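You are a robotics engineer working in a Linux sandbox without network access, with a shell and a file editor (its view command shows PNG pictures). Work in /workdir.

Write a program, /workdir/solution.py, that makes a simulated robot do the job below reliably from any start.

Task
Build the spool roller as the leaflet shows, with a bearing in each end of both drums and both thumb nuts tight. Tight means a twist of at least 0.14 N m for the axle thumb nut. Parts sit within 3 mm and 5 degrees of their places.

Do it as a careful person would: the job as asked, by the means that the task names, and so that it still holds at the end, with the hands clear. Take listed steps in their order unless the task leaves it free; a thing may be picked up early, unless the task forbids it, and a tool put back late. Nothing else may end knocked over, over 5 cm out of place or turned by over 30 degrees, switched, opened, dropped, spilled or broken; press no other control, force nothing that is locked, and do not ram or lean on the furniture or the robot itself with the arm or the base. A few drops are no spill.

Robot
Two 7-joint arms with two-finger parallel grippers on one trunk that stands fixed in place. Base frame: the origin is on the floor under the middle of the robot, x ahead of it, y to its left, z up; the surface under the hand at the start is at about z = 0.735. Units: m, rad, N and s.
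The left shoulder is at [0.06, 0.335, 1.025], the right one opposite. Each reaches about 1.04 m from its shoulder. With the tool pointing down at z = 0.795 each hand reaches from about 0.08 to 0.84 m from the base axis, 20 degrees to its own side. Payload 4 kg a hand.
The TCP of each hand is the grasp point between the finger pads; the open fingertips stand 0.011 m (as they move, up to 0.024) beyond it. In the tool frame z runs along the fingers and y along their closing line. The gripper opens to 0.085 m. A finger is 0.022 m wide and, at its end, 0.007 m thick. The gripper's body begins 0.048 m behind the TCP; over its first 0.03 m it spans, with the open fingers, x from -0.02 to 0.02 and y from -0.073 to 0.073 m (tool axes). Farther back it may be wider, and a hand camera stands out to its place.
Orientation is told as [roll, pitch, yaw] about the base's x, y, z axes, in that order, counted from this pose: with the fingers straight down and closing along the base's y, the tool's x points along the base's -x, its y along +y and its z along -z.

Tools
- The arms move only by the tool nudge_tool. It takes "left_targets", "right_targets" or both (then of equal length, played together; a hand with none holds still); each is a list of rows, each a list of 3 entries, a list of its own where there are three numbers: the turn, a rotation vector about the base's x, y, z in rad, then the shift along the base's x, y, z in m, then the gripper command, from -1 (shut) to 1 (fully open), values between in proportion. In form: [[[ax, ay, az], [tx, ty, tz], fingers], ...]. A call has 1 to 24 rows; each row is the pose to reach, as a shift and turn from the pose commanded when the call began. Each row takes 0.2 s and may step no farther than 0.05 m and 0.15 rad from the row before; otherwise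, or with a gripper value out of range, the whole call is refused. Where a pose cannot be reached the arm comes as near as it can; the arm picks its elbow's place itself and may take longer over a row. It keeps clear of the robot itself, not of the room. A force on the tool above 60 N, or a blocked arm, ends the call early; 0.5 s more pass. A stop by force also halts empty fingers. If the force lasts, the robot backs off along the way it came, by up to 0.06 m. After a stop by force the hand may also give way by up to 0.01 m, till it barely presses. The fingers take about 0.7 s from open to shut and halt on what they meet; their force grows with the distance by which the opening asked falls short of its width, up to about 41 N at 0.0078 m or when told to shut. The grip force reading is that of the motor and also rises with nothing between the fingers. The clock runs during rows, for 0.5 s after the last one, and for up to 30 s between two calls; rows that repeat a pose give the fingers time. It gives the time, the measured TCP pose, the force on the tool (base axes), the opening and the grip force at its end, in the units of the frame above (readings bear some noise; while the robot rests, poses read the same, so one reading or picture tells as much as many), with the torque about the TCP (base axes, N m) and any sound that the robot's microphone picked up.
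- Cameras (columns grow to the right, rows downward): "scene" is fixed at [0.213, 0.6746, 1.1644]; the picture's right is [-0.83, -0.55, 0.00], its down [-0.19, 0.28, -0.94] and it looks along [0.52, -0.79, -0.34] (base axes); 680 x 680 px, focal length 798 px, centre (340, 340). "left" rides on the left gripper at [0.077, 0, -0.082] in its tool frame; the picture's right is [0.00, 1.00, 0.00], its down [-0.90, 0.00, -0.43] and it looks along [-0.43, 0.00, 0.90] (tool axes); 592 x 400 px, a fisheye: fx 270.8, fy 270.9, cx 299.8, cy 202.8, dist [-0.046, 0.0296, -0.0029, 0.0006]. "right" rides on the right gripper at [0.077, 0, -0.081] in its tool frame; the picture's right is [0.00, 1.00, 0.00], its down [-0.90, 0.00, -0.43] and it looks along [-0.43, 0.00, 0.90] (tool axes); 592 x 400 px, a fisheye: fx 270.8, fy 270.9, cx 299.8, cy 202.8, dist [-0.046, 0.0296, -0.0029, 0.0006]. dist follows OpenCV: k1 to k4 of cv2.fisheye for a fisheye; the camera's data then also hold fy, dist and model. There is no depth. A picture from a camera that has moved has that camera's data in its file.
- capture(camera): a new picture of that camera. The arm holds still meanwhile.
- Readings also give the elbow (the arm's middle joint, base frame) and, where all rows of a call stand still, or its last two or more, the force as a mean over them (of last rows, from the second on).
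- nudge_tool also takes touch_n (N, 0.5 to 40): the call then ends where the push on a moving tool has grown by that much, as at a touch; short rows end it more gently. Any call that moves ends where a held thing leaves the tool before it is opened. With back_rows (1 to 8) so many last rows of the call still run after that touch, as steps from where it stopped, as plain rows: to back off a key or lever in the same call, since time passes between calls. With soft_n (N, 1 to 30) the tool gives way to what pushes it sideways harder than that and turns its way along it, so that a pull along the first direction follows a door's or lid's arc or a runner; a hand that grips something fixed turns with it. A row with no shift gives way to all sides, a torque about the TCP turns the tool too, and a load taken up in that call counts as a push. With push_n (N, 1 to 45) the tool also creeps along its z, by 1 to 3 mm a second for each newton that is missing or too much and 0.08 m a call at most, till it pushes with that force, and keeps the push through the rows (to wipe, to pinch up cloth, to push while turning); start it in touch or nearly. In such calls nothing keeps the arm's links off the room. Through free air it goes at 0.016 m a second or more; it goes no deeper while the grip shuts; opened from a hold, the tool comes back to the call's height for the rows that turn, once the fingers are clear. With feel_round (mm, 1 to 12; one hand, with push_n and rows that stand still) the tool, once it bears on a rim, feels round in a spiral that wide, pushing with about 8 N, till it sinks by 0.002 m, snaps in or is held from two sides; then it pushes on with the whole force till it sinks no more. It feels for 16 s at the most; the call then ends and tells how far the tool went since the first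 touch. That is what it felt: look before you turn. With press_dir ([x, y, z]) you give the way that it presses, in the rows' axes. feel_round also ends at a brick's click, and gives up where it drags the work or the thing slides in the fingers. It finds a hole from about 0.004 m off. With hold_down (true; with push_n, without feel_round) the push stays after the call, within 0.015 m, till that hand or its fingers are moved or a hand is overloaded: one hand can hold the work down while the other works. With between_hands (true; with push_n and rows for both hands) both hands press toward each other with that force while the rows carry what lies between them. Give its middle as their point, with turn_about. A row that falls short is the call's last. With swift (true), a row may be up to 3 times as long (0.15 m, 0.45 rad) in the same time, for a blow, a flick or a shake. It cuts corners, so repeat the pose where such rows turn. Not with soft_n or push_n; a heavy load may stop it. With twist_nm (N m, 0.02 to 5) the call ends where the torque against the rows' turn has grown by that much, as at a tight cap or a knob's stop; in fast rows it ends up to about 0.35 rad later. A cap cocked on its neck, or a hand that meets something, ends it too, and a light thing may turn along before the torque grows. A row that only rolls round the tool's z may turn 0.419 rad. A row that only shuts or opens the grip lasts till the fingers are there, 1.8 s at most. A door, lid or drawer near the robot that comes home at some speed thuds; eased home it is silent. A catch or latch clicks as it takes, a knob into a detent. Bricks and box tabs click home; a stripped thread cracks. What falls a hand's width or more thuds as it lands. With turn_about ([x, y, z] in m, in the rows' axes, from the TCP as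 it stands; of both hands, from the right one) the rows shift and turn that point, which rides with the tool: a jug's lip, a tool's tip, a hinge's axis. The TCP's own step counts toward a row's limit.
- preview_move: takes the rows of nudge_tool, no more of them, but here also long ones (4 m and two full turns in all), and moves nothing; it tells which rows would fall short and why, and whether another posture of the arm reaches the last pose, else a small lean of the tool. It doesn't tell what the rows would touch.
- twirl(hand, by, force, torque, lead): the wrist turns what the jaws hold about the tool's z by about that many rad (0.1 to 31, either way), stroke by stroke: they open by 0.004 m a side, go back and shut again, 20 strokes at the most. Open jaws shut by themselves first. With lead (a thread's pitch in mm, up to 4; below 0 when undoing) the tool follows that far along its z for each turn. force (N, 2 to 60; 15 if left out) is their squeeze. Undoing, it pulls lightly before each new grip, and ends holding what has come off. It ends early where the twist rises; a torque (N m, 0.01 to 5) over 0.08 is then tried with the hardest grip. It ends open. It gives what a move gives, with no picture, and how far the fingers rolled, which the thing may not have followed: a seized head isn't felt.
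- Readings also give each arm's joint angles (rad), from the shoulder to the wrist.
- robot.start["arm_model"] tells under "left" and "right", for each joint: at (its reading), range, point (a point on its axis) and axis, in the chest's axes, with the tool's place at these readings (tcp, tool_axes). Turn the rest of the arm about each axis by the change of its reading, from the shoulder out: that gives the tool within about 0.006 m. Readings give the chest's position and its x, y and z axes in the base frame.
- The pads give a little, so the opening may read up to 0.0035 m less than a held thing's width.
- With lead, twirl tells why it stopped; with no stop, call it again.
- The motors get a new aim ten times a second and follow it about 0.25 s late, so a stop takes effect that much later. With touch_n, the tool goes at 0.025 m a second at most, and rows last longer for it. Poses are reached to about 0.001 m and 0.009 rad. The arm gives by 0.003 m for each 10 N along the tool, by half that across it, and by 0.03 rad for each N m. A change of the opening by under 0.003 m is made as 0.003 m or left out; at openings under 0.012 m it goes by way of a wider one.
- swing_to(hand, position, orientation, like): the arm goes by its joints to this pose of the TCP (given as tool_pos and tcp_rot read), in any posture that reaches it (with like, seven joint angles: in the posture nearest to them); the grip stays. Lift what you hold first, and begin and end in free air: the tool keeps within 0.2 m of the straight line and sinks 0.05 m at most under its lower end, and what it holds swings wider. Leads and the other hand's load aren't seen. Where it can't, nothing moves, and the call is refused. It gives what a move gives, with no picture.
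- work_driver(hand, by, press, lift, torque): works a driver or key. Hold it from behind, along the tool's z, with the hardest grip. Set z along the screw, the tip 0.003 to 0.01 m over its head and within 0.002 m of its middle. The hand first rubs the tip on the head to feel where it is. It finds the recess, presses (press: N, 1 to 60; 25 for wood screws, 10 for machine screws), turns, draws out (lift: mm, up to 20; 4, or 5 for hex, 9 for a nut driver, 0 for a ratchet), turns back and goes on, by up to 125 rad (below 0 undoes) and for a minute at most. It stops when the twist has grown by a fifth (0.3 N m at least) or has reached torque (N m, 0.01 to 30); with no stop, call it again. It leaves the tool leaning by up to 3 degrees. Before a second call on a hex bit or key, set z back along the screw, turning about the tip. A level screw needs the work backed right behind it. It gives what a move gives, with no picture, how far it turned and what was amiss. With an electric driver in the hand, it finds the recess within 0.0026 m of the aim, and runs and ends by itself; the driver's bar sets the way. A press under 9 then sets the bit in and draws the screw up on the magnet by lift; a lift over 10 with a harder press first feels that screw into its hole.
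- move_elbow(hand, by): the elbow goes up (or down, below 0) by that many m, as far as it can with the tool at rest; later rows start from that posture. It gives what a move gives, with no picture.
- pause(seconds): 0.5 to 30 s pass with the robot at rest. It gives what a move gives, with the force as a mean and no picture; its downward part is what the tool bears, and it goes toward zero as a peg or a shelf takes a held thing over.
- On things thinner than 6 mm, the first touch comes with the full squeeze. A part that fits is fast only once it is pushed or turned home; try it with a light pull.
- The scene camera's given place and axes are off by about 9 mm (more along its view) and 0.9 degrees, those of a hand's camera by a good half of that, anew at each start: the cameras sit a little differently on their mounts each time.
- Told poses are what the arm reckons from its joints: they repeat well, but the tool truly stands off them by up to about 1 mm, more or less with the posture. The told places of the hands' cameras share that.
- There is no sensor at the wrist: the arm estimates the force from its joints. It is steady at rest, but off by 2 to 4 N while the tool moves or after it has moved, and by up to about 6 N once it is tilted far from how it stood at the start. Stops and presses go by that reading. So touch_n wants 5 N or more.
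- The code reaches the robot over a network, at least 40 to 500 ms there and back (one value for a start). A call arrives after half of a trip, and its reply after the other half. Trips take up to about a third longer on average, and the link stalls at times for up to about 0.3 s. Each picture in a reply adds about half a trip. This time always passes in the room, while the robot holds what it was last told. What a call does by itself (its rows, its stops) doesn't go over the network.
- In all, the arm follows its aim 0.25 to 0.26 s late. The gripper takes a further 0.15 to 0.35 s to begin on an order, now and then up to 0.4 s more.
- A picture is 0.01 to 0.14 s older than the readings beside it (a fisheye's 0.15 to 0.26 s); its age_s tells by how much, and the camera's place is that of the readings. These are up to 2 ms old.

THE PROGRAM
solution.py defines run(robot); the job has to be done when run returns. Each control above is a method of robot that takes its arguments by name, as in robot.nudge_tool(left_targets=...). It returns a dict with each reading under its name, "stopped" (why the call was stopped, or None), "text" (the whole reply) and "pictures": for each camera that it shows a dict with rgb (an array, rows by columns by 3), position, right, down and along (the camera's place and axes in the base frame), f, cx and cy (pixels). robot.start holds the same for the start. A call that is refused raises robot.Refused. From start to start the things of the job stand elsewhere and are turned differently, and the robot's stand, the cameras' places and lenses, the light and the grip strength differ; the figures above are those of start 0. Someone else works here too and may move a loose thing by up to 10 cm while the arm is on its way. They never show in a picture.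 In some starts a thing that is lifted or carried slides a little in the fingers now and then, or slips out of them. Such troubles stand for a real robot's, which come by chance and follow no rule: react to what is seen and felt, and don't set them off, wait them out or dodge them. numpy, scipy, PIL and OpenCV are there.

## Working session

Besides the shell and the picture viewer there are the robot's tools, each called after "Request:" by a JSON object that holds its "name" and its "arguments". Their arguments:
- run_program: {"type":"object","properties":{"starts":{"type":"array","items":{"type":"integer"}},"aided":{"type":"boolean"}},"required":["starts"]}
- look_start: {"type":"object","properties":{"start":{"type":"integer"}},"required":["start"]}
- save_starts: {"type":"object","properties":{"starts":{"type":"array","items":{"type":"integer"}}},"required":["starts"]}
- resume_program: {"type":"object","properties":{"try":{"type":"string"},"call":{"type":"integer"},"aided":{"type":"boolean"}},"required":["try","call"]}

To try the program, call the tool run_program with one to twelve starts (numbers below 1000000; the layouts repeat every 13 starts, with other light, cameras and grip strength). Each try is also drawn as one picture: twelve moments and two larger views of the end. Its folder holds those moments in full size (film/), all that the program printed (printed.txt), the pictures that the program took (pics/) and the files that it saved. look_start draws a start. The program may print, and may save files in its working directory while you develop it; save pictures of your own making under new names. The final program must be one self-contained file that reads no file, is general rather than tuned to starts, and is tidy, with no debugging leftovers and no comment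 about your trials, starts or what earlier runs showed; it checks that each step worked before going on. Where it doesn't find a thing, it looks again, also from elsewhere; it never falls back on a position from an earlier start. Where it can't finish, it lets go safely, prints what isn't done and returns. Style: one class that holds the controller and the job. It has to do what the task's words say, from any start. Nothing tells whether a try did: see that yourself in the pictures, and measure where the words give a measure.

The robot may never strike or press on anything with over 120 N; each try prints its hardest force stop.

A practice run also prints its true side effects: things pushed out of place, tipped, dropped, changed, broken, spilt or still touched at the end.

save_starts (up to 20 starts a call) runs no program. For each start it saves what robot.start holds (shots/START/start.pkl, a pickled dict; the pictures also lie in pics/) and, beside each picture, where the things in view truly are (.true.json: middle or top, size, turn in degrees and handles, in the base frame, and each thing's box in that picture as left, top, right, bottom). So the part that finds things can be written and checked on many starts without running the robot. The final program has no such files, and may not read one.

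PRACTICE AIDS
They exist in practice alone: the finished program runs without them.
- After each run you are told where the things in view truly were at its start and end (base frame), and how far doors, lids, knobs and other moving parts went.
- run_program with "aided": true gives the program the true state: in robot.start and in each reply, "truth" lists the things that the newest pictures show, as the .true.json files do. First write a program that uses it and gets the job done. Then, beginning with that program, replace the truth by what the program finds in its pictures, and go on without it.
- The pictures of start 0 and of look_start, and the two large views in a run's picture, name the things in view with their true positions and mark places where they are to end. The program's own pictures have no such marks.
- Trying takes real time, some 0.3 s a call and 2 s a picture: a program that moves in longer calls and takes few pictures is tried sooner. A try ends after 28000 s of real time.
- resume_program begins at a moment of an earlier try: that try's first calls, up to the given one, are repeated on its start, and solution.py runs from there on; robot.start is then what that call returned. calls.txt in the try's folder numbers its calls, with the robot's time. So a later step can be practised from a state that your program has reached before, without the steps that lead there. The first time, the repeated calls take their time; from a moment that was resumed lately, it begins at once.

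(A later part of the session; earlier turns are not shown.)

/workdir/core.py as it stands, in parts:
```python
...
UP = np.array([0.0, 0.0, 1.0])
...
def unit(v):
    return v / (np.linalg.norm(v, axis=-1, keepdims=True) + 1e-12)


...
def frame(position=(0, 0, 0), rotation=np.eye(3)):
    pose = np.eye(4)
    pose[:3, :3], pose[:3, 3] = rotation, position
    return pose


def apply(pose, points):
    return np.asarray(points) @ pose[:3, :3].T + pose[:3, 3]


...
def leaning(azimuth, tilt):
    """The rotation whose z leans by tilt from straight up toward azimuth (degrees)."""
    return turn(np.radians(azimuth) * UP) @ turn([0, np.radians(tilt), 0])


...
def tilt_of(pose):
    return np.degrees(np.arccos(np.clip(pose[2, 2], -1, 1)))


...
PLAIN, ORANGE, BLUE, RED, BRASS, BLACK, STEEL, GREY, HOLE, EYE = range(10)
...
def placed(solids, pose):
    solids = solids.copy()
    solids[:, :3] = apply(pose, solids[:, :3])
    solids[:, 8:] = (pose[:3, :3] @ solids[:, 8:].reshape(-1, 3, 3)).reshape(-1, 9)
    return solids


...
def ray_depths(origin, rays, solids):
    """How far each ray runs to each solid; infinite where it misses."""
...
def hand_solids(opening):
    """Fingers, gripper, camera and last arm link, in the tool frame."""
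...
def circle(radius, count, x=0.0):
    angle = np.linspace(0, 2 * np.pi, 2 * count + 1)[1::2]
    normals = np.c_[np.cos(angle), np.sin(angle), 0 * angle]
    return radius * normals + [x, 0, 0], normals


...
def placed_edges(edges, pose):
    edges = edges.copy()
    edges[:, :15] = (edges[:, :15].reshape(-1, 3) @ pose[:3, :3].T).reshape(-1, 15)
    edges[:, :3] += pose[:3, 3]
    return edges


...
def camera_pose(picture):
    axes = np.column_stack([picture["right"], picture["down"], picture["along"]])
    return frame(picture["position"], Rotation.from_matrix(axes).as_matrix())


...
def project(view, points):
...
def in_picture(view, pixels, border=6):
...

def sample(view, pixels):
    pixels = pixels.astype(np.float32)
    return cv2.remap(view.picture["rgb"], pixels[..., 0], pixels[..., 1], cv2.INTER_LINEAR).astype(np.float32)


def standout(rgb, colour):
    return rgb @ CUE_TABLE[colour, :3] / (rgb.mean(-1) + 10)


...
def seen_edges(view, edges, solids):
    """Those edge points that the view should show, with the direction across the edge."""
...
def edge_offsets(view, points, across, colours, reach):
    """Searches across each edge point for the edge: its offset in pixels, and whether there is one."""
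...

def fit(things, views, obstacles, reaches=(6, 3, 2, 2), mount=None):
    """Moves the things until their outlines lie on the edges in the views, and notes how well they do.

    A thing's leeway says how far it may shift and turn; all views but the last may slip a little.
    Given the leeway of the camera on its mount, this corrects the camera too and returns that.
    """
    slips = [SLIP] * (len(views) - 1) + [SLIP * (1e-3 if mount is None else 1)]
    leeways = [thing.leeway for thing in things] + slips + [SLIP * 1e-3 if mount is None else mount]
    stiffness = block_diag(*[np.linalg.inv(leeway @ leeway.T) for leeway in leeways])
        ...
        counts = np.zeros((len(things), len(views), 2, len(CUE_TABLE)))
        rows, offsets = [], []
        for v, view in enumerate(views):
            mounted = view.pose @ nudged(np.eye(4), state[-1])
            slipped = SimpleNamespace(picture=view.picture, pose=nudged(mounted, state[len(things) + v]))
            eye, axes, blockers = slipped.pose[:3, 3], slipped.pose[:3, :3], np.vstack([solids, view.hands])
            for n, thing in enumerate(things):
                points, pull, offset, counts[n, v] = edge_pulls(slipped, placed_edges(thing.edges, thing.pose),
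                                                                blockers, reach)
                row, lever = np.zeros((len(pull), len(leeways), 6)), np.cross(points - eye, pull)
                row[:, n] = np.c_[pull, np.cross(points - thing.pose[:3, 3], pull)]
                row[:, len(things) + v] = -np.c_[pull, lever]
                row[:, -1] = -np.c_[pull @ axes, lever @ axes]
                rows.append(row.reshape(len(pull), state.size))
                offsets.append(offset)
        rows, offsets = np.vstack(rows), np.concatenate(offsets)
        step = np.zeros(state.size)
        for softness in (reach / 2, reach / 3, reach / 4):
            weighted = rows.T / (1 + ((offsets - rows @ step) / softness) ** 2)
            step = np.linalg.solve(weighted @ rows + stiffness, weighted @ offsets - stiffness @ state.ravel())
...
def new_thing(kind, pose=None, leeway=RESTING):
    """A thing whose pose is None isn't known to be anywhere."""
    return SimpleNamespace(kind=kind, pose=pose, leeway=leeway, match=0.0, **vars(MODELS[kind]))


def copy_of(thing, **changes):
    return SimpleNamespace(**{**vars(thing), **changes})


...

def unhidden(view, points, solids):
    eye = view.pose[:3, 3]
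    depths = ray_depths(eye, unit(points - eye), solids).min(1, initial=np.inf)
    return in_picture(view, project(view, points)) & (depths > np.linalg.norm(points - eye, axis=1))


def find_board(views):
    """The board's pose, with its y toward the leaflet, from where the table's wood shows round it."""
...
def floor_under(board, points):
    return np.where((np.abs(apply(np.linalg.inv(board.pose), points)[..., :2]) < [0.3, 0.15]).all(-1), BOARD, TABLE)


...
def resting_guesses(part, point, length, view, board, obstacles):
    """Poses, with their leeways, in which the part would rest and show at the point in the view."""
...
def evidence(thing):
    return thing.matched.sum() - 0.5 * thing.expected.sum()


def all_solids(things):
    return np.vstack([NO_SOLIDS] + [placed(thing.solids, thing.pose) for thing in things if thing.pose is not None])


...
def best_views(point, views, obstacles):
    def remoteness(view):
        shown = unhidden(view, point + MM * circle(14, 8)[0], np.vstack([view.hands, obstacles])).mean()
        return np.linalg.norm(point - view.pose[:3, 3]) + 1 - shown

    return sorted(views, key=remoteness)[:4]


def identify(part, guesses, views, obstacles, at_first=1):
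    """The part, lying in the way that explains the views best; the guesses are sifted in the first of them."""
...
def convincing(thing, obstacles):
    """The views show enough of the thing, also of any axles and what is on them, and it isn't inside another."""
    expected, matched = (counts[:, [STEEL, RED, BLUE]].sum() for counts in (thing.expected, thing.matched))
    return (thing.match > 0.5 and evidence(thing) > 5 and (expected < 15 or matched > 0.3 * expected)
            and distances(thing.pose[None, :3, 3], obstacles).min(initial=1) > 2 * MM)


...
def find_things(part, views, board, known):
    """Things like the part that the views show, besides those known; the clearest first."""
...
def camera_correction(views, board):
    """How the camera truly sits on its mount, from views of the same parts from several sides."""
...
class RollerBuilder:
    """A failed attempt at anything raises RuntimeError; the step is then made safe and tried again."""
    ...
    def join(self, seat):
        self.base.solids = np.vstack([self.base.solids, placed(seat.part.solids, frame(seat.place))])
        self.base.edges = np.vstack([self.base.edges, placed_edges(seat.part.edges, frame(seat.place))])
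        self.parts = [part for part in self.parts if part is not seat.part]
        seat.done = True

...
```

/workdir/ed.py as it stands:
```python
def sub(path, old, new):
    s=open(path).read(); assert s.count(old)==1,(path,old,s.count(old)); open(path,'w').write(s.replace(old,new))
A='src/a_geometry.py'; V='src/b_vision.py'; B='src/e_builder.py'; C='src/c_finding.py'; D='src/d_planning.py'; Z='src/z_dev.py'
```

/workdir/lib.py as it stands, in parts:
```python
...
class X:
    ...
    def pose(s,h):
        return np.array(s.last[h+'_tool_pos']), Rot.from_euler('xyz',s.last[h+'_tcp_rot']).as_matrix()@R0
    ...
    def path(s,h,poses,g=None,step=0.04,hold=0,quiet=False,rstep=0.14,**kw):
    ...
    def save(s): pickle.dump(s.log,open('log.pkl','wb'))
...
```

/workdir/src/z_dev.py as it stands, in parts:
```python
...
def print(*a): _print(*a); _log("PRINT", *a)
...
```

```bash
cd /workdir; python3 - <<'E'
from PIL import Image, ImageDraw
names=['009_left','037_right','245_right','248_right','252_left','256_left','260_left','270_right','428_left','471_right','474_right','479_left']
W,H=592,400
im=Image.new('RGB',(W*3,H*4))
for i,n in enumerate(names):
    p=Image.open(f'runs/041_start214/pics/{n}.png').convert('RGB')
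    ImageDraw.Draw(p).text((5,5),n,fill=(255,0,0))
    im.paste(p,((i%3)*W,(i//3)*H))
im.save('/tmp/m214.png')
E
ls /workdir; ls runs | cut -d_ -f1 | sort | uniq -c | tr '\n' ' '; ls runs/038*/ | head -30
```

```text
__pycache__
build.sh
cases.pkl
core.py
d10.npy
dr.sh
dv.py
ed.py
ev.sh
final_v1.py
geo.py
hook1.txt
hook2.txt
hook3.txt
kin.py
last.sh
lg.sh
lib.py
lib_rays.txt
m1.py
mock.py
mont.py
mounts.pkl
normal.pkl
pics
rs.sh
runs
shots
show.py
slips.py
solution.py
src
src_bak1
src_bak2
src_bak3
src_bak4
src_bak5
src_wip0
start0
summ.py
sv.py
t1.py
t10.py
t11.py
t12.py
t13.py
t14.py
t2.py
t20.py
t21.py
t3.py
t30.py
t31.py
t32.py
t33.py
t34.py
t35.py
t36.py
t37.py
t38.py
t39.py
t4.py
t40.py
t41.py
t42.py
t43.py
t44.py
t45.py
t46.py
t47.py
t48.py
t49.py
t5.py
t50.py
t6.py
t7.py
t8.py
t9.py
tw.py
v
      1 002       1 003       1 005       1 006       1 007       1 008       1 009       1 010       1 011       6 012       2 013       4 014       2 015       2 016       4 017       4 018       3 019       3 020       6 021       1 022       1 023       1 024       1 025       1 026       1 027       2 028       1 029       8 030       1 031       1 032       1 033       1 034       1 035       1 036       1 037       4 038       4 039      12 040      12 041 runs/038_start110/:
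calls.txt
dev.log
film
film.png
pics
printed.txt
shots.pkl
solution.py
state_drum_1.pkl
state_drum_2.pkl
state_loose_cheek.pkl
state_lower_bearing_1.pkl
state_lower_bearing_2.pkl
state_thumb_nut_1.pkl
state_thumb_nut_2.pkl
state_upper_bearing_1.pkl
state_upper_bearing_2.pkl

runs/038_start111/:
calls.txt
dev.log
film
film.png
pics
printed.txt
shots.pkl
solution.py
state_drum_1.pkl
state_drum_2.pkl
```

View /tmp/m214.png

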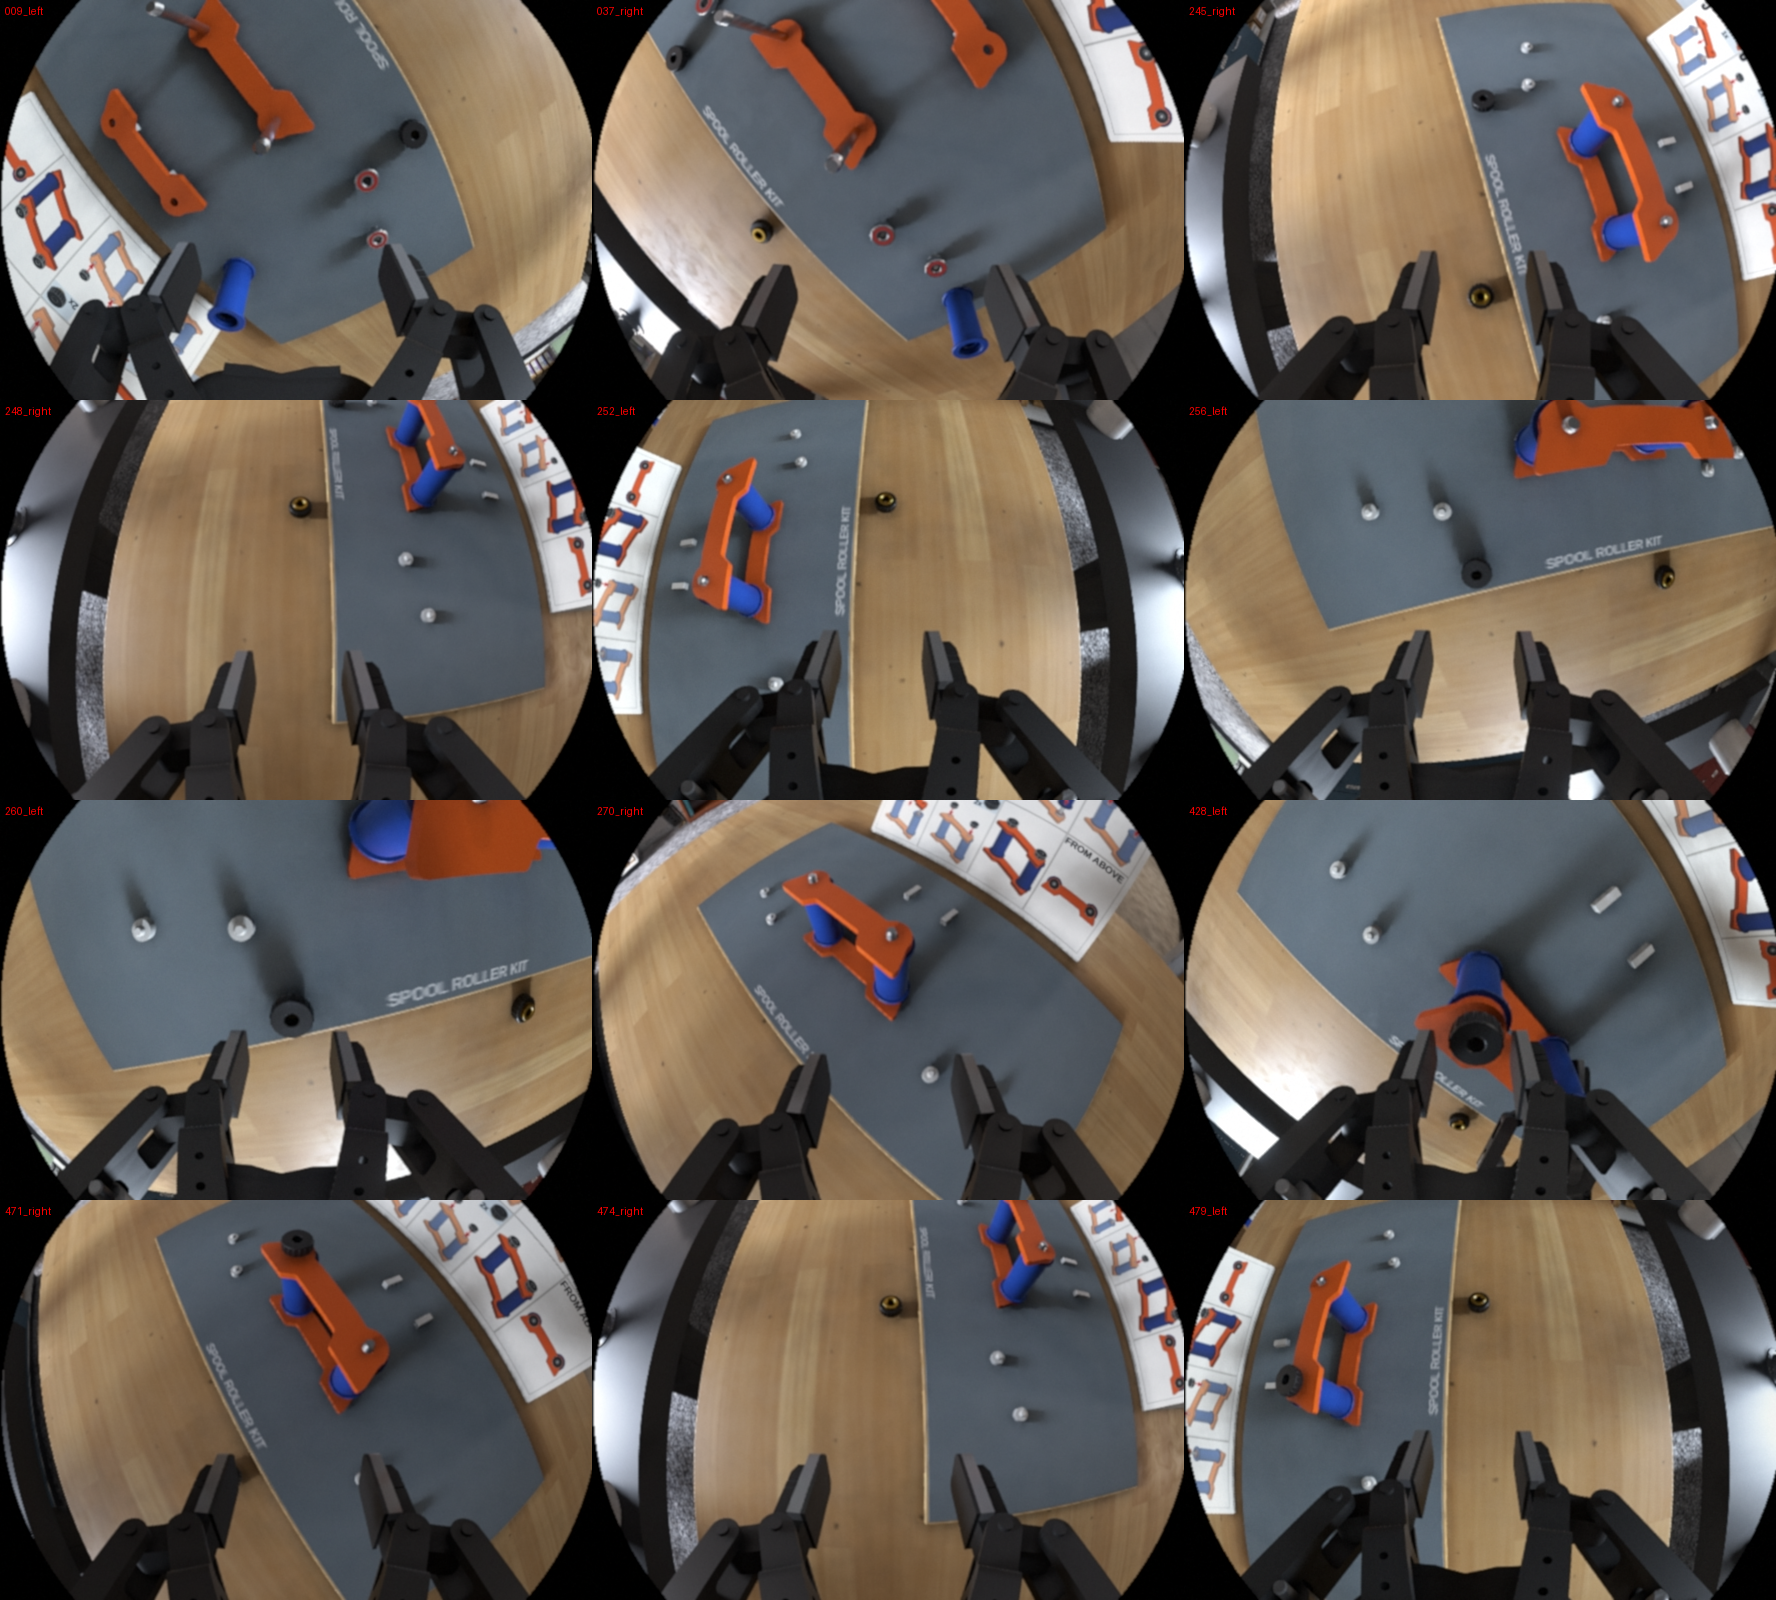

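```bash
cd /workdir; cat > rp.py <<'E'
"""Replay of a run's pictures: views with calibrated mounts."""
import json, glob, os, re, pickle, sys
import numpy as np
from PIL import Image
def load(C, run):
    pics = {}
    for f in glob.glob(f'runs/{run}/pics/*.png'):
        n = os.path.basename(f)[:-4]
        p = json.load(open(f[:-4] + '.json')); p['rgb'] = np.array(Image.open(f).convert('RGB')); pics[n] = p
    return pics
NOM = {}
def views_of(C, run):
    from types import SimpleNamespace as S
    pics = load(C, run)
    st = pickle.load(open('shots/0/start.pkl', 'rb'))
    b = C.RollerBuilder(S(start=st))
    def view(n, corr=np.eye(4), width=0.04):
        h = n.split('_')[1]; T = C.camera_pose(pics[n])
        hands = C.placed(C.hand_solids(width), T @ np.linalg.inv(b.mount[h])) if h != 'scene' else C.NO_SOLIDS
        return S(picture=pics[n], pose=T @ corr, hands=hands, name=n)
    names = sorted(pics, key=lambda n: (int(n.split('_')[0]), n))
    first = [view(n, width=0.085) for n in ('000_scene', '000_left', '000_right')]
    first[0].hands = np.vstack([first[1].hands, first[2].hands])
    board = C.find_board(first)
    corr, cal = {}, []
    for h in C.HANDS:
        ns = [n for n in names[3:] if n.endswith(h)][:6]
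        corr[h] = C.camera_correction([view(n, width=0.085) for n in ns], board)
        cal += [view(n, corr[h], 0.085) for n in ns]
    C.fit([board], cal, C.NO_SOLIDS, (25, 12, 6, 3, 2))
    return board, cal, {n: view(n, corr[n.split('_')[1]]) for n in names[3:]}
E
cat > t60.py <<'E'
import numpy as np, pickle, core as C, rp
np.set_printoptions(suppress=True, precision=4, linewidth=200)
board, cal, V = rp.views_of(C, '041_start214')
pickle.dump((board, cal, V), open('/tmp/v214.pkl','wb'))
for t in C.find_things(C.new_thing('nut'), cal, board, []):
    print('survey', t.pose[:3,3], round(C.tilt_of(t.pose)), t.match, C.evidence(t), t.leeway is C.LEVEL)
    p = t.pose[:3,3].copy()
    if p[2] > 0.75 and C.floor_under(board, p) == C.BOARD: continue
    for names in (['474_right','479_left'], ['245_right','248_right'], ['248_right','252_left']):
        vs = [V[n] for n in names]
        best = C.best_views(p, vs, C.NO_SOLIDS)
        g = C.resting_guesses(t, p, 0, best[0], board, C.NO_SOLIDS)
        f = C.identify(t, g + [(t.pose, C.FREE)], best, C.NO_SOLIDS)
        print(names, 'found', f.pose[:3,3], round(C.tilt_of(f.pose)), round(f.match,2), round(C.evidence(f),1), f.leeway is C.LEVEL)
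        for tilt in (0,180):
            gg = [x for x in g if x[1] is C.LEVEL and abs(C.tilt_of(x[0]) - tilt) < 1]
            f = C.identify(t, gg, best, C.NO_SOLIDS)
            print('   ', tilt, f.pose[:3,3], round(f.match,2), round(C.evidence(f),1), 'exp', f.expected.sum(0)[[C.BLACK,C.BRASS,C.HOLE]], 'matched', f.matched.sum(0)[[C.BLACK,C.BRASS,C.HOLE]])
E
python t60.py
```

```text
survey [0.5775 0.1423 0.7521] 0 0.8936552509047669 89.4978104499535 True
survey [ 0.5233 -0.05    0.7428] 180 0.7834414953402337 84.69803364866777 True
['474_right', '479_left'] found [ 0.523  -0.0495  0.7391] 0 0.84 40.9 True
    0 [ 0.523  -0.0495  0.7391] 0.84 40.9 exp [76.  0. 32.] matched [70.9967  0.     23.9103]
    180 [ 0.5232 -0.0492  0.7427] 0.72 37.5 exp [76. 56. 20.] matched [68.4173 31.6321 13.43  ]
['245_right', '248_right'] found [ 0.5231 -0.0499  0.7426] 180 0.75 42.1 True
    0 [ 0.5231 -0.0499  0.7381] 0.84 41.0 exp [76.  0. 32.] matched [73.2461  0.     21.7458]
    180 [ 0.5231 -0.0499  0.7426] 0.75 42.1 exp [76. 56. 20.] matched [71.847  33.1886 13.1033]
['248_right', '252_left'] found [ 0.5228 -0.0492  0.7427] 180 0.73 38.8 True
    0 [ 0.5226 -0.0495  0.7389] 0.78 33.8 exp [76.  0. 32.] matched [68.6743  0.     19.1291]
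    180 [ 0.5228 -0.0492  0.7427] 0.73 38.8 exp [76. 56. 20.] matched [67.8583 34.5767 12.4065]
```

```bash
cd /workdir; nproc; cat > t61.py <<'E'
import numpy as np, pickle, core as C, rp, sys, glob, os
from multiprocessing import Pool
def job(run):
    try:
        board, cal, V = rp.views_of(C, run)
    except Exception as e:
        return run, repr(e)
    known = []
    for kind in ("axle cheek", "loose cheek", "drum", "bearing"):
        known += C.find_things(C.new_thing(kind), cal, board, known)
    poses = {n: (v.pose, v.hands) for n, v in V.items()}
    nuts = C.find_things(C.new_thing('nut'), cal, board, known)
    pickle.dump(dict(board=board, poses=poses, cal=[v.name for v in cal], known=known, nuts=nuts), open(f'/tmp/rp_{run}.pkl', 'wb'))
    return run, [(np.round(t.pose[:3,3],3).tolist(), round(C.tilt_of(t.pose))) for t in nuts]
if __name__ == '__main__':
    runs = [os.path.basename(r) for r in sorted(glob.glob('runs/04[01]_*'))]
    with Pool(4) as p:
        for r in p.imap(job, runs): print(r, flush=True)
E
OMP_NUM_THREADS=1 timeout 560 python t61.py
```

```text
2
('040_start200', [([0.582, 0.113, 0.753], 0), ([0.562, -0.103, 0.752], 0), ([0.85, 0.109, 0.759], 56), ([0.848, 0.05, 0.763], 59)])
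('040_start201', [([0.577, 0.142, 0.752], 0), ([0.524, -0.05, 0.743], 180)])
('040_start202', [([0.688, 0.134, 0.753], 0), ([0.543, -0.069, 0.747], 0)])
('040_start203', [([0.59, 0.183, 0.753], 0), ([0.547, -0.132, 0.747], 54), ([0.789, -0.005, 0.753], 0)])
('040_start204', [([0.528, 0.144, 0.742], 180), ([0.594, -0.079, 0.753], 0)])
('040_start205', [([0.738, 0.125, 0.753], 0), ([0.584, -0.109, 0.753], 0)])
('040_start206', [([0.537, 0.017, 0.754], 0), ([0.673, -0.066, 0.753], 0)])
('040_start207', [([0.575, 0.185, 0.753], 0), ([0.596, -0.049, 0.752], 0)])
('040_start208', [([0.593, 0.132, 0.753], 0), ([0.546, -0.079, 0.746], 60)])
('040_start209', [([0.546, 0.096, 0.747], 51), ([0.591, -0.098, 0.753], 0)])
('040_start210', [([0.673, 0.161, 0.753], 0), ([0.547, -0.037, 0.746], 55)])
('040_start211', [([0.579, -0.108, 0.753], 0), ([0.547, 0.131, 0.745], 56), ([0.858, 0.116, 0.744], 62)])
('041_start212', [([0.843, -0.206, 0.753], 0), ([0.691, 0.052, 0.753], 0)])
('041_start213', [([0.582, 0.114, 0.754], 0), ([0.56, -0.103, 0.753], 0), ([0.85, 0.107, 0.76], 55)])
('041_start214', [([0.578, 0.142, 0.752], 0), ([0.523, -0.05, 0.743], 180)])
('041_start215', [([0.687, 0.135, 0.753], 0), ([0.542, -0.069, 0.747], 88)])
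('041_start216', [([0.591, 0.183, 0.753], 0), ([0.547, -0.133, 0.746], 55), ([0.789, -0.006, 0.753], 180)])
('041_start217', [([0.528, 0.144, 0.743], 180), ([0.594, -0.079, 0.753], 0)])
('041_start218', [([0.737, 0.125, 0.753], 0), ([0.584, -0.109, 0.753], 0), ([0.852, -0.088, 0.756], 57), ([0.791, 0.03, 0.752], 180), ([0.674, -0.256, 0.759], 49)])
('041_start219', [([0.537, 0.017, 0.753], 0), ([0.673, -0.066, 0.753], 0)])
('041_start220', [([0.596, -0.049, 0.754], 0), ([0.573, 0.184, 0.752], 0)])
('041_start221', [([0.594, 0.133, 0.754], 0), ([0.547, -0.08, 0.746], 61), ([0.79, 0.035, 0.752], 0)])
('041_start222', [([0.59, -0.098, 0.752], 0), ([0.547, 0.096, 0.748], 51)])
('041_start225', [([0.842, -0.205, 0.752], 0), ([0.691, 0.052, 0.753], 0), ([0.578, -0.313, 0.758], 0)])
```

```bash
cd /workdir; cat > t62.py <<'E'
import numpy as np, pickle, core as C, cv2
from PIL import Image
board, cal, V = pickle.load(open('/tmp/v214.pkl','rb'))
tiles=[]
for n in ('474_right','479_left','483_right','487_right'):
    v=V[n]
    for tilt,z in ((0,0.739),(180,0.7427)):
        t=C.new_thing('nut', C.frame((0.523,-0.0495,z), C.leaning(0,tilt)), C.LEVEL)
        C.fit([t],[v],C.NO_SOLIDS,(6,3,2,2))
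        c=C.project(v,t.pose[:3,3]); r=32; x,y=int(c[0])-r,int(c[1])-r; s=7
        im=cv2.resize(v.picture['rgb'][y:y+2*r,x:x+2*r],None,fx=s,fy=s,interpolation=cv2.INTER_CUBIC).copy()
        pts,ac,col=C.seen_edges(v,C.placed_edges(t.edges,t.pose),C.placed(t.solids,t.pose))
        off,found,_=C.edge_offsets(v,pts,ac,col,2)
        for p,f,o in zip(C.project(v,pts),found,off):
            cv2.circle(im,(int((p[0]-x+.5)*s),int((p[1]-y+.5)*s)),2,(0,255,0) if f and abs(o)<1.3 else (255,0,0),-1)
        cv2.putText(im,f'{n} {tilt} m{t.match:.2f} e{C.evidence(t):.0f}',(4,16),0,.55,(255,255,255),1)
        tiles.append(im)
Image.fromarray(np.vstack([np.hstack(tiles[0::2]),np.hstack(tiles[1::2])])).save('/tmp/z214.png')
E
python t62.py
```

```text
(no output)
```

View /tmp/z214.png

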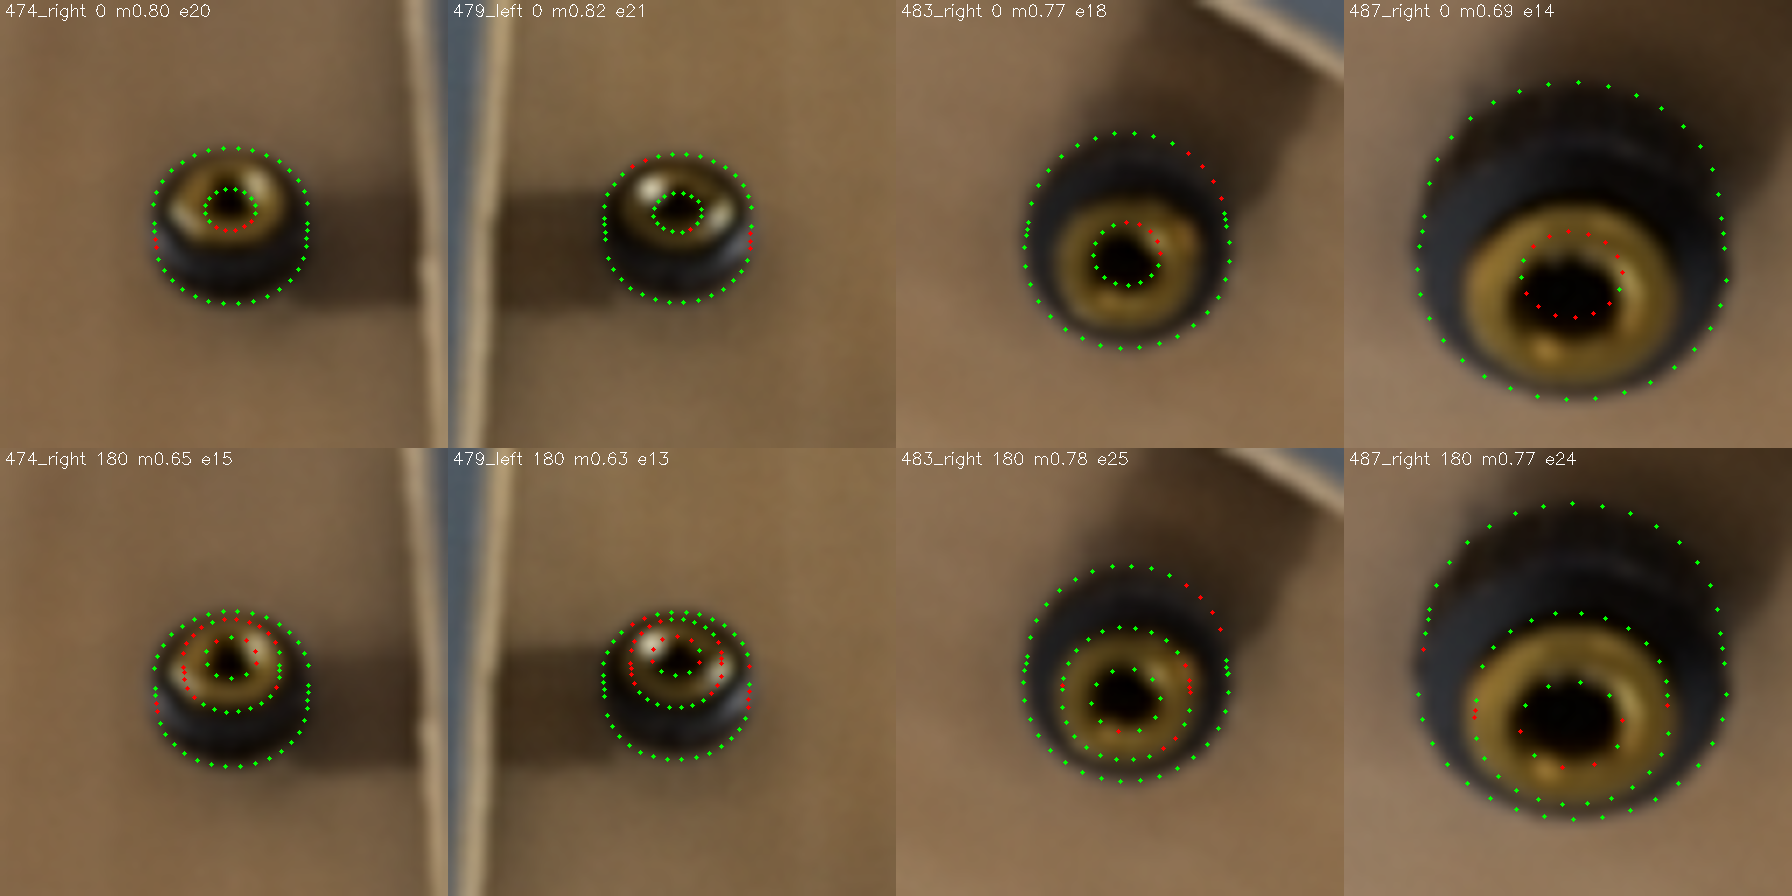

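```bash
cd /workdir; cat >> rp.py <<'E'
def cached(C, run):
    from types import SimpleNamespace as S
    d = pickle.load(open(f'/tmp/rp_{run}.pkl', 'rb')); pics = load(C, run)
    d['V'] = {n: S(picture=pics[n], pose=p, hands=h, name=n) for n, (p, h) in d['poses'].items()}
    return d
RUNS = [os.path.basename(r) for r in sorted(glob.glob('runs/04[01]_*'))]
E
cat > t63.py <<'E'
import numpy as np, pickle, core as C, rp, cv2
from PIL import Image
np.set_printoptions(suppress=True, precision=2, linewidth=200)
MM=C.MM
tiles=[]
for run in rp.RUNS:
    d = rp.cached(C, run); V = d['V']
    for nut in d['nuts'][:2]:
        out=[]; shown=None
        for n, v in V.items():
            if int(n.split('_')[0]) > 245: break
            p = nut.pose[:3,3]
            if np.linalg.norm(p - v.pose[:3,3]) > 0.33 or not C.unhidden(v, p + MM*C.circle(16,8)[0], np.vstack([v.hands, C.all_solids(d['known'])])).all(): continue
            t = C.copy_of(nut, pose=C.frame(p), leeway=C.LEVEL)
            C.fit([t],[v],C.NO_SOLIDS,(6,3,2,2))
            if t.match < 0.5: continue
            ring = C.apply(t.pose, MM*(C.circle(6,12)[0] + 7*C.UP))
            rgb = C.sample(v, C.project(v, ring[None]))[0]
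            out.append(np.median(C.standout(rgb, C.BRASS)))
            dist=np.linalg.norm(p - v.pose[:3,3])
            if shown is None or dist < shown[0]: shown=(dist, v, t)
        print(run, 'tilt %3.0f'%C.tilt_of(nut.pose), len(out), np.percentile(out,[0,25,50,75,100]) if out else '')
        if shown:
            _, v, t = shown; c=C.project(v,t.pose[:3,3]); im=cv2.resize(cv2.getRectSubPix(v.picture['rgb'],(56,56),tuple(map(float,c))),None,fx=3,fy=3,interpolation=cv2.INTER_CUBIC)
            cv2.putText(im,f'{run[-3:]} {C.tilt_of(nut.pose):.0f} {np.median(out):.2f}',(2,14),0,.5,(255,255,255),1); tiles.append(im)
while len(tiles)%10: tiles.append(tiles[0]*0)
Image.fromarray(np.vstack([np.hstack(tiles[i:i+10]) for i in range(0,len(tiles),10)])).save('/tmp/nuts.png')
E
python t63.py
```

```text
040_start200 tilt   0 20 [-0.03 -0.03 -0.02  0.    0.02]
040_start200 tilt   0 10 [-0.04  0.    0.    0.01  0.01]
040_start201 tilt   0 10 [0.03 0.05 0.08 0.11 0.13]
040_start201 tilt 180 13 [0.55 0.59 0.6  0.61 0.63]
040_start202 tilt   0 17 [0.02 0.02 0.06 0.06 0.07]
040_start202 tilt   0 6 [0.04 0.13 0.15 0.22 0.29]
040_start203 tilt   0 10 [0.02 0.04 0.05 0.05 0.07]
040_start203 tilt  54 1 [0.14 0.14 0.14 0.14 0.14]
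040_start204 tilt 180 6 [0.47 0.54 0.58 0.6  0.62]
040_start204 tilt   0 17 [0.   0.02 0.02 0.03 0.03]
040_start205 tilt   0 20 [0.02 0.04 0.04 0.05 0.06]
040_start205 tilt   0 16 [0.03 0.04 0.04 0.05 0.06]
040_start206 tilt   0 21 [-0.05 -0.04 -0.03 -0.01  0.  ]
040_start206 tilt   0 26 [-0.05 -0.03 -0.02  0.    0.  ]
040_start207 tilt   0 8 [0.   0.02 0.02 0.03 0.08]
040_start207 tilt   0 19 [0.03 0.03 0.06 0.08 0.1 ]
040_start208 tilt   0 17 [-0.07 -0.06 -0.06 -0.04 -0.04]
040_start208 tilt  60 1 [0.02 0.02 0.02 0.02 0.02]
040_start209 tilt  51 2 [0.01 0.01 0.02 0.02 0.03]
040_start209 tilt   0 12 [-0.02  0.    0.    0.01  0.03]
040_start210 tilt   0 14 [0.07 0.07 0.08 0.08 0.09]
040_start210 tilt  55 0 
040_start211 tilt   0 13 [0.   0.   0.02 0.04 0.05]
040_start211 tilt  56 0 
041_start212 tilt   0 13 [0.03 0.04 0.04 0.06 0.07]
041_start212 tilt   0 16 [0.02 0.04 0.05 0.05 0.06]
041_start213 tilt   0 16 [-0.02  0.    0.02  0.02  0.02]
041_start213 tilt   0 12 [0.   0.   0.01 0.02 0.04]
041_start214 tilt   0 13 [-0.06 -0.05 -0.05 -0.04 -0.03]
041_start214 tilt 180 15 [0.43 0.48 0.52 0.55 0.59]
041_start215 tilt   0 15 [0.   0.02 0.05 0.06 0.09]
041_start215 tilt  88 6 [0.1  0.12 0.17 0.25 0.32]
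041_start216 tilt   0 5 [0.04 0.04 0.05 0.05 0.09]
041_start216 tilt  55 0 
041_start217 tilt 180 7 [0.45 0.49 0.55 0.58 0.6 ]
041_start217 tilt   0 16 [-0.04 -0.03 -0.01  0.    0.  ]
041_start218 tilt   0 23 [0.   0.01 0.02 0.02 0.05]
041_start218 tilt   0 13 [0.01 0.02 0.02 0.03 0.05]
041_start219 tilt   0 21 [0.04 0.06 0.07 0.08 0.08]
041_start219 tilt   0 28 [0.06 0.07 0.08 0.09 0.12]
041_start220 tilt   0 21 [0.02 0.03 0.03 0.05 0.06]
041_start220 tilt   0 10 [0.   0.   0.02 0.03 0.04]
041_start221 tilt   0 16 [-0.02  0.    0.    0.01  0.04]
041_start221 tilt  61 2 [0.07 0.08 0.09 0.1  0.11]
041_start222 tilt   0 9 [0.02 0.02 0.02 0.03 0.04]
041_start222 tilt  51 0 
041_start225 tilt   0 16 [0.   0.02 0.03 0.04 0.05]
041_start225 tilt   0 20 [0.   0.02 0.03 0.03 0.05]
```

View /tmp/nuts.png

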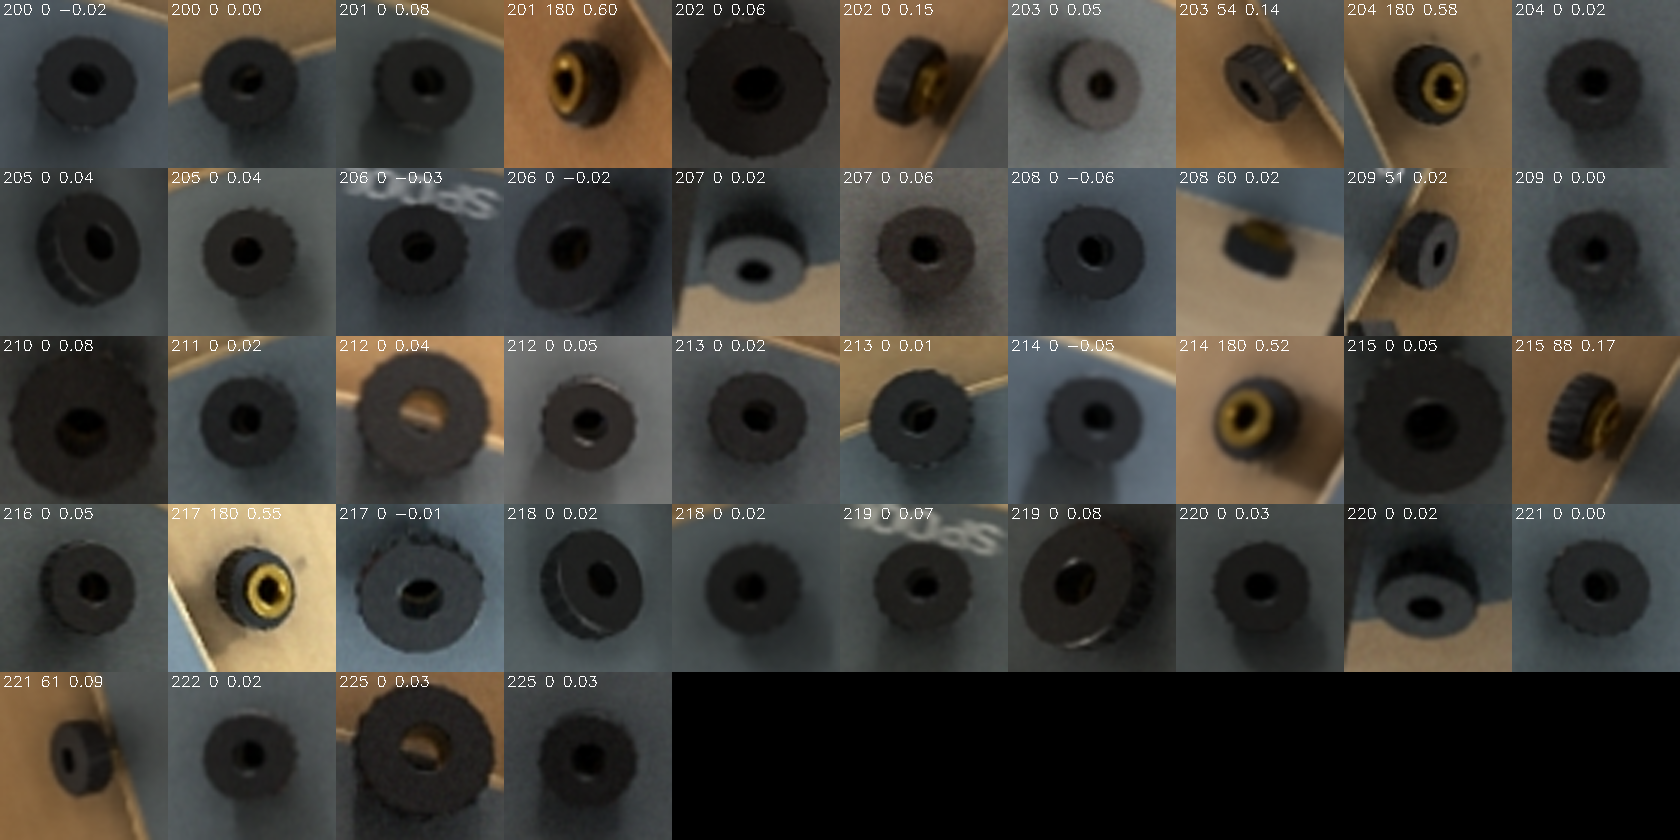

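```bash
cd /workdir; cat ed.py; cat > e1.py <<'E'
from ed import *
V, F = 'src/b_vision.py', 'src/c_finding.py'
UNH = '''def unhidden(view, points, solids):
    eye = view.pose[:3, 3]
    depths = ray_depths(eye, unit(points - eye), solids).min(1, initial=np.inf)
    return in_picture(view, project(view, points)) & (depths > np.linalg.norm(points - eye, axis=1))


'''
sub(F, UNH, '')
sub(V, 'def sample(view, pixels):', UNH + 'def sample(view, pixels):')
sub(V, 'def fit(things, views,', '''def brass_on_top(view, pose, solids):
    """Whether the view shows brass where a nut in that pose has its black face; the outline hardly tells that."""
    ring = apply(pose, MM * (circle(6, 12)[0] + 7.5 * UP))
    shown = unhidden(view, ring, solids) & (unit(view.pose[:3, 3] - ring) @ pose[:3, 2] > 0.4)
    return (shown & (standout(sample(view, project(view, ring[None]))[0], BRASS) > 0.3)).mean() > 0.3


def fit(things, views,''')
sub(V, '''                                                                blockers, reach)
''', '''                                                                blockers, reach)
                if thing.kind == "nut" and brass_on_top(slipped, thing.pose, blockers):
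                    counts[n, v, 1] = 0
''')
E
python e1.py && cat src/[a-y]_*.py > core.py && cat > t64.py <<'E'
import numpy as np, pickle, rp, sys, importlib, itertools
from multiprocessing import Pool
import core, final_v1
MM=core.MM
def job(run):
    d = rp.cached(core, run); V = d['V']; rows=[]; rng=np.random.default_rng(1)
    for nut in d['nuts'][:2]:
        p = nut.pose[:3,3]; others = core.all_solids(d['known'])
        names=[n for n,v in V.items() if int(n.split('_')[0])<=260 and np.linalg.norm(p-v.pose[:3,3])<0.33 and core.unhidden(v,p+MM*core.circle(16,8)[0],np.vstack([v.hands,others])).all()]
        pairs=[(a,b) for a,b in itertools.combinations(names,2) if core.unit(p-V[a].pose[:3,3])@core.unit(p-V[b].pose[:3,3])<0.9]
        pairs=[pairs[i] for i in rng.permutation(len(pairs))[:8 if p[2]<0.75 else 2]]
        res={}
        for C in (final_v1, core):
            out=[]
            for a,b in pairs:
                t=C.new_thing('nut'); best=C.best_views(p,[V[a],V[b]],others)
                f=C.identify(t,C.resting_guesses(t,p,0,best[0],d['board'],others),best,others)
                out.append('%3.0f'%C.tilt_of(f.pose) if C.convincing(f,others) else '  -')
            res[C.__name__]=' '.join(out)
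        rows.append('%s ref %3.0f | old %-32s| new %s'%(run[-3:],core.tilt_of(nut.pose),res['final_v1'],res['core']))
    return '\n'.join(rows)
if __name__=='__main__':
    with Pool(2) as p:
        for r in p.imap(job, rp.RUNS): print(r, flush=True)
E
OMP_NUM_THREADS=1 timeout 570 python t64.py
```

```text
def sub(path, old, new):
    s=open(path).read(); assert s.count(old)==1,(path,old,s.count(old)); open(path,'w').write(s.replace(old,new))
A='src/a_geometry.py'; V='src/b_vision.py'; B='src/e_builder.py'; C='src/c_finding.py'; D='src/d_planning.py'; Z='src/z_dev.py'
200 ref   0 | old   0   0                         | new   0   0
200 ref   0 | old   0   0                         | new   0   0
201 ref   0 | old   0   0                         | new   0   0
201 ref 180 | old 180 180 180 180 180 180 180 180 | new 180 180 180 180 180 180 180 180
202 ref   0 | old   0   0                         | new   0   0
202 ref   0 | old  89   -  83   0  44  88   -  89 | new  89   -  83   0   -  88   -  89
203 ref   0 | old   0   0                         | new   0   0
203 ref  54 | old  54  53  54  52  54  55  52  53 | new  54  53  54  52  54  55  52  53
204 ref 180 | old 180 180 180 180 180 180 180 180 | new 180 180 180 180 180 180 180 180
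204 ref   0 | old   0   0                         | new   0   0
205 ref   0 | old   0   0                         | new   0   0
205 ref   0 | old   0   0                         | new   0   0
206 ref   0 | old   0   0                         | new   0   0
206 ref   0 | old   0   0                         | new   0   0
207 ref   0 | old   0   0                         | new   0   0
207 ref   0 | old   0   0                         | new   -   -
208 ref   0 | old   0   0                         | new   0   0
208 ref  60 | old  61  57   -   -  59  53  62  61 | new  61  57   -   -  59  53  62  61
209 ref  51 | old  51  52  51  53  52  44  53  54 | new  51  52  51  53  52  44  53  54
209 ref   0 | old   0   0                         | new   -   0
210 ref   0 | old   0   0                         | new   0   0
210 ref  55 | old  56  57  52  54  56  56  57  55 | new  56  57  52  54  56  56  57  55
211 ref   0 | old   0   0                         | new   0   0
211 ref  56 | old  57  58  58  56  54  55  55  58 | new  57  58  58  56  54  55  55  58
212 ref   0 | old   0   0                         | new   0   0
212 ref   0 | old   0   0                         | new   0   0
213 ref   0 | old   0   0                         | new   0   0
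213 ref   0 | old   0   0                         | new   0   0
214 ref   0 | old   0   0                         | new   0   0
214 ref 180 | old 180 180 180 180 180 180 180 180 | new 180 180 180 180 180 180 180 180
215 ref   0 | old   0   0                         | new   0   0
215 ref  88 | old   -  86  87  87  87  89   -   0 | new   -  86  87  87  87  89   -   -
216 ref   0 | old   0   0                         | new   0   0
216 ref  55 | old  54  53  56  55  53  51  51  52 | new  54  53  56  55  53  51  51  52
217 ref 180 | old 180 180 180 180 180 180 180 180 | new 180 180 180 180 180 180 180 180
217 ref   0 | old   0   0                         | new   0   0
218 ref   0 | old   0   0                         | new   0   0
218 ref   0 | old   0   0                         | new   0   0
219 ref   0 | old   0   0                         | new   0   0
219 ref   0 | old   0   0                         | new   0   0
220 ref   0 | old   0   0                         | new   0   0
220 ref   0 | old   0   0                         | new   0   0
221 ref   0 | old   0   0                         | new   0   0
221 ref  61 | old  61  61  62  62  62  61  61   - | new  61  61  62  62  62  61  61   -
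222 ref   0 | old   0   0                         | new   -   0
222 ref  51 | old  52  54  49  49  52  50  52  52 | new  52  54  49  49  52  50  52  52
225 ref   0 | old   0   0                         | new   0   0
225 ref   0 | old   0   0                         | new   0   0
```

```bash
cd /workdir; cat > t65.py <<'E'
import numpy as np, pickle, core as C, final_v1 as O, rp, cv2
from PIL import Image
np.set_printoptions(suppress=True, precision=2, linewidth=200)
MM=C.MM
tiles=[]
for run in rp.RUNS:
    d = rp.cached(C, run); V = d['V']
    for nut in d['nuts'][:2]:
        if C.tilt_of(nut.pose) > 5 or nut.pose[2,3] < 0.75: continue
        for n, v in V.items():
            if int(n.split('_')[0]) > 260: break
            p = nut.pose[:3,3]
            if np.linalg.norm(p - v.pose[:3,3]) > 0.33 or not C.unhidden(v, p + MM*C.circle(16,8)[0], np.vstack([v.hands, C.all_solids(d['known'])])).all(): continue
            t = C.copy_of(nut, pose=C.frame(p), leeway=O.LEVEL)
            O.fit([t],[v],C.NO_SOLIDS,(6,3,2,2))
            if C.brass_on_top(v, t.pose, C.NO_SOLIDS):
                ring = C.apply(t.pose, MM*(C.circle(6,12)[0] + 7.5*C.UP))
                print(run, n, round(t.match,2), C.standout(C.sample(v, C.project(v, ring[None]))[0], C.BRASS))
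                c=C.project(v,t.pose[:3,3]); im=cv2.resize(cv2.getRectSubPix(v.picture['rgb'],(70,70),tuple(map(float,c))),None,fx=3,fy=3,interpolation=cv2.INTER_CUBIC)
                for q in C.project(v,ring): cv2.circle(im,tuple(((q-c+35)*3).astype(int).tolist()),1,(0,255,0),-1)
                cv2.putText(im,f'{run[-3:]} {n} {t.match:.2f}',(2,14),0,.5,(255,255,255),1); tiles.append(im)
tiles=tiles[:40]
while len(tiles)%8: tiles.append(tiles[0]*0)
Image.fromarray(np.vstack([np.hstack(tiles[i:i+8]) for i in range(0,len(tiles),8)])).save('/tmp/nuts.png')
E
python t65.py
```

```text
040_start204 231_left 0.2 [0.47 0.47 0.48 0.48 0.43 0.34 0.35 0.43 0.46 0.47 0.47 0.47]
040_start207 224_left 0.43 [0.45 0.45 0.32 0.12 0.06 0.03 0.03 0.06 0.09 0.35 0.47 0.44]
040_start207 233_left 0.31 [0.44 0.47 0.45 0.3  0.16 0.06 0.06 0.28 0.37 0.45 0.45 0.45]
040_start207 241_left 0.35 [0.48 0.46 0.43 0.28 0.09 0.   0.06 0.09 0.28 0.41 0.46 0.45]
040_start207 250_left 0.44 [0.47 0.42 0.33 0.14 0.   0.   0.03 0.13 0.33 0.44 0.44 0.46]
040_start207 258_left 0.4 [0.46 0.41 0.31 0.17 0.03 0.   0.06 0.16 0.35 0.45 0.48 0.46]
040_start209 222_left 0.46 [ 0.47  0.43  0.3   0.09  0.   -0.03  0.    0.03  0.08  0.3   0.43  0.44]
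041_start217 231_left 0.38 [ 0.48  0.45  0.44  0.29 -0.06 -0.06 -0.04  0.02  0.3   0.44  0.44  0.45]
041_start220 228_left 0.46 [ 0.45  0.46  0.41  0.08  0.    0.03  0.06 -0.03  0.08  0.35  0.46  0.46]
041_start222 238_left 0.28 [0.42 0.44 0.44 0.37 0.17 0.   0.   0.21 0.33 0.48 0.46 0.46]
041_start222 246_left 0.27 [0.45 0.42 0.45 0.41 0.2  0.05 0.03 0.1  0.36 0.42 0.46 0.44]
041_start222 255_left 0.31 [0.44 0.45 0.48 0.37 0.1  0.03 0.09 0.27 0.34 0.43 0.47 0.46]
041_start225 224_right 0.28 [0.47 0.43 0.36 0.44 0.36 0.49 0.47 0.49 0.5  0.51 0.49 0.47]
```

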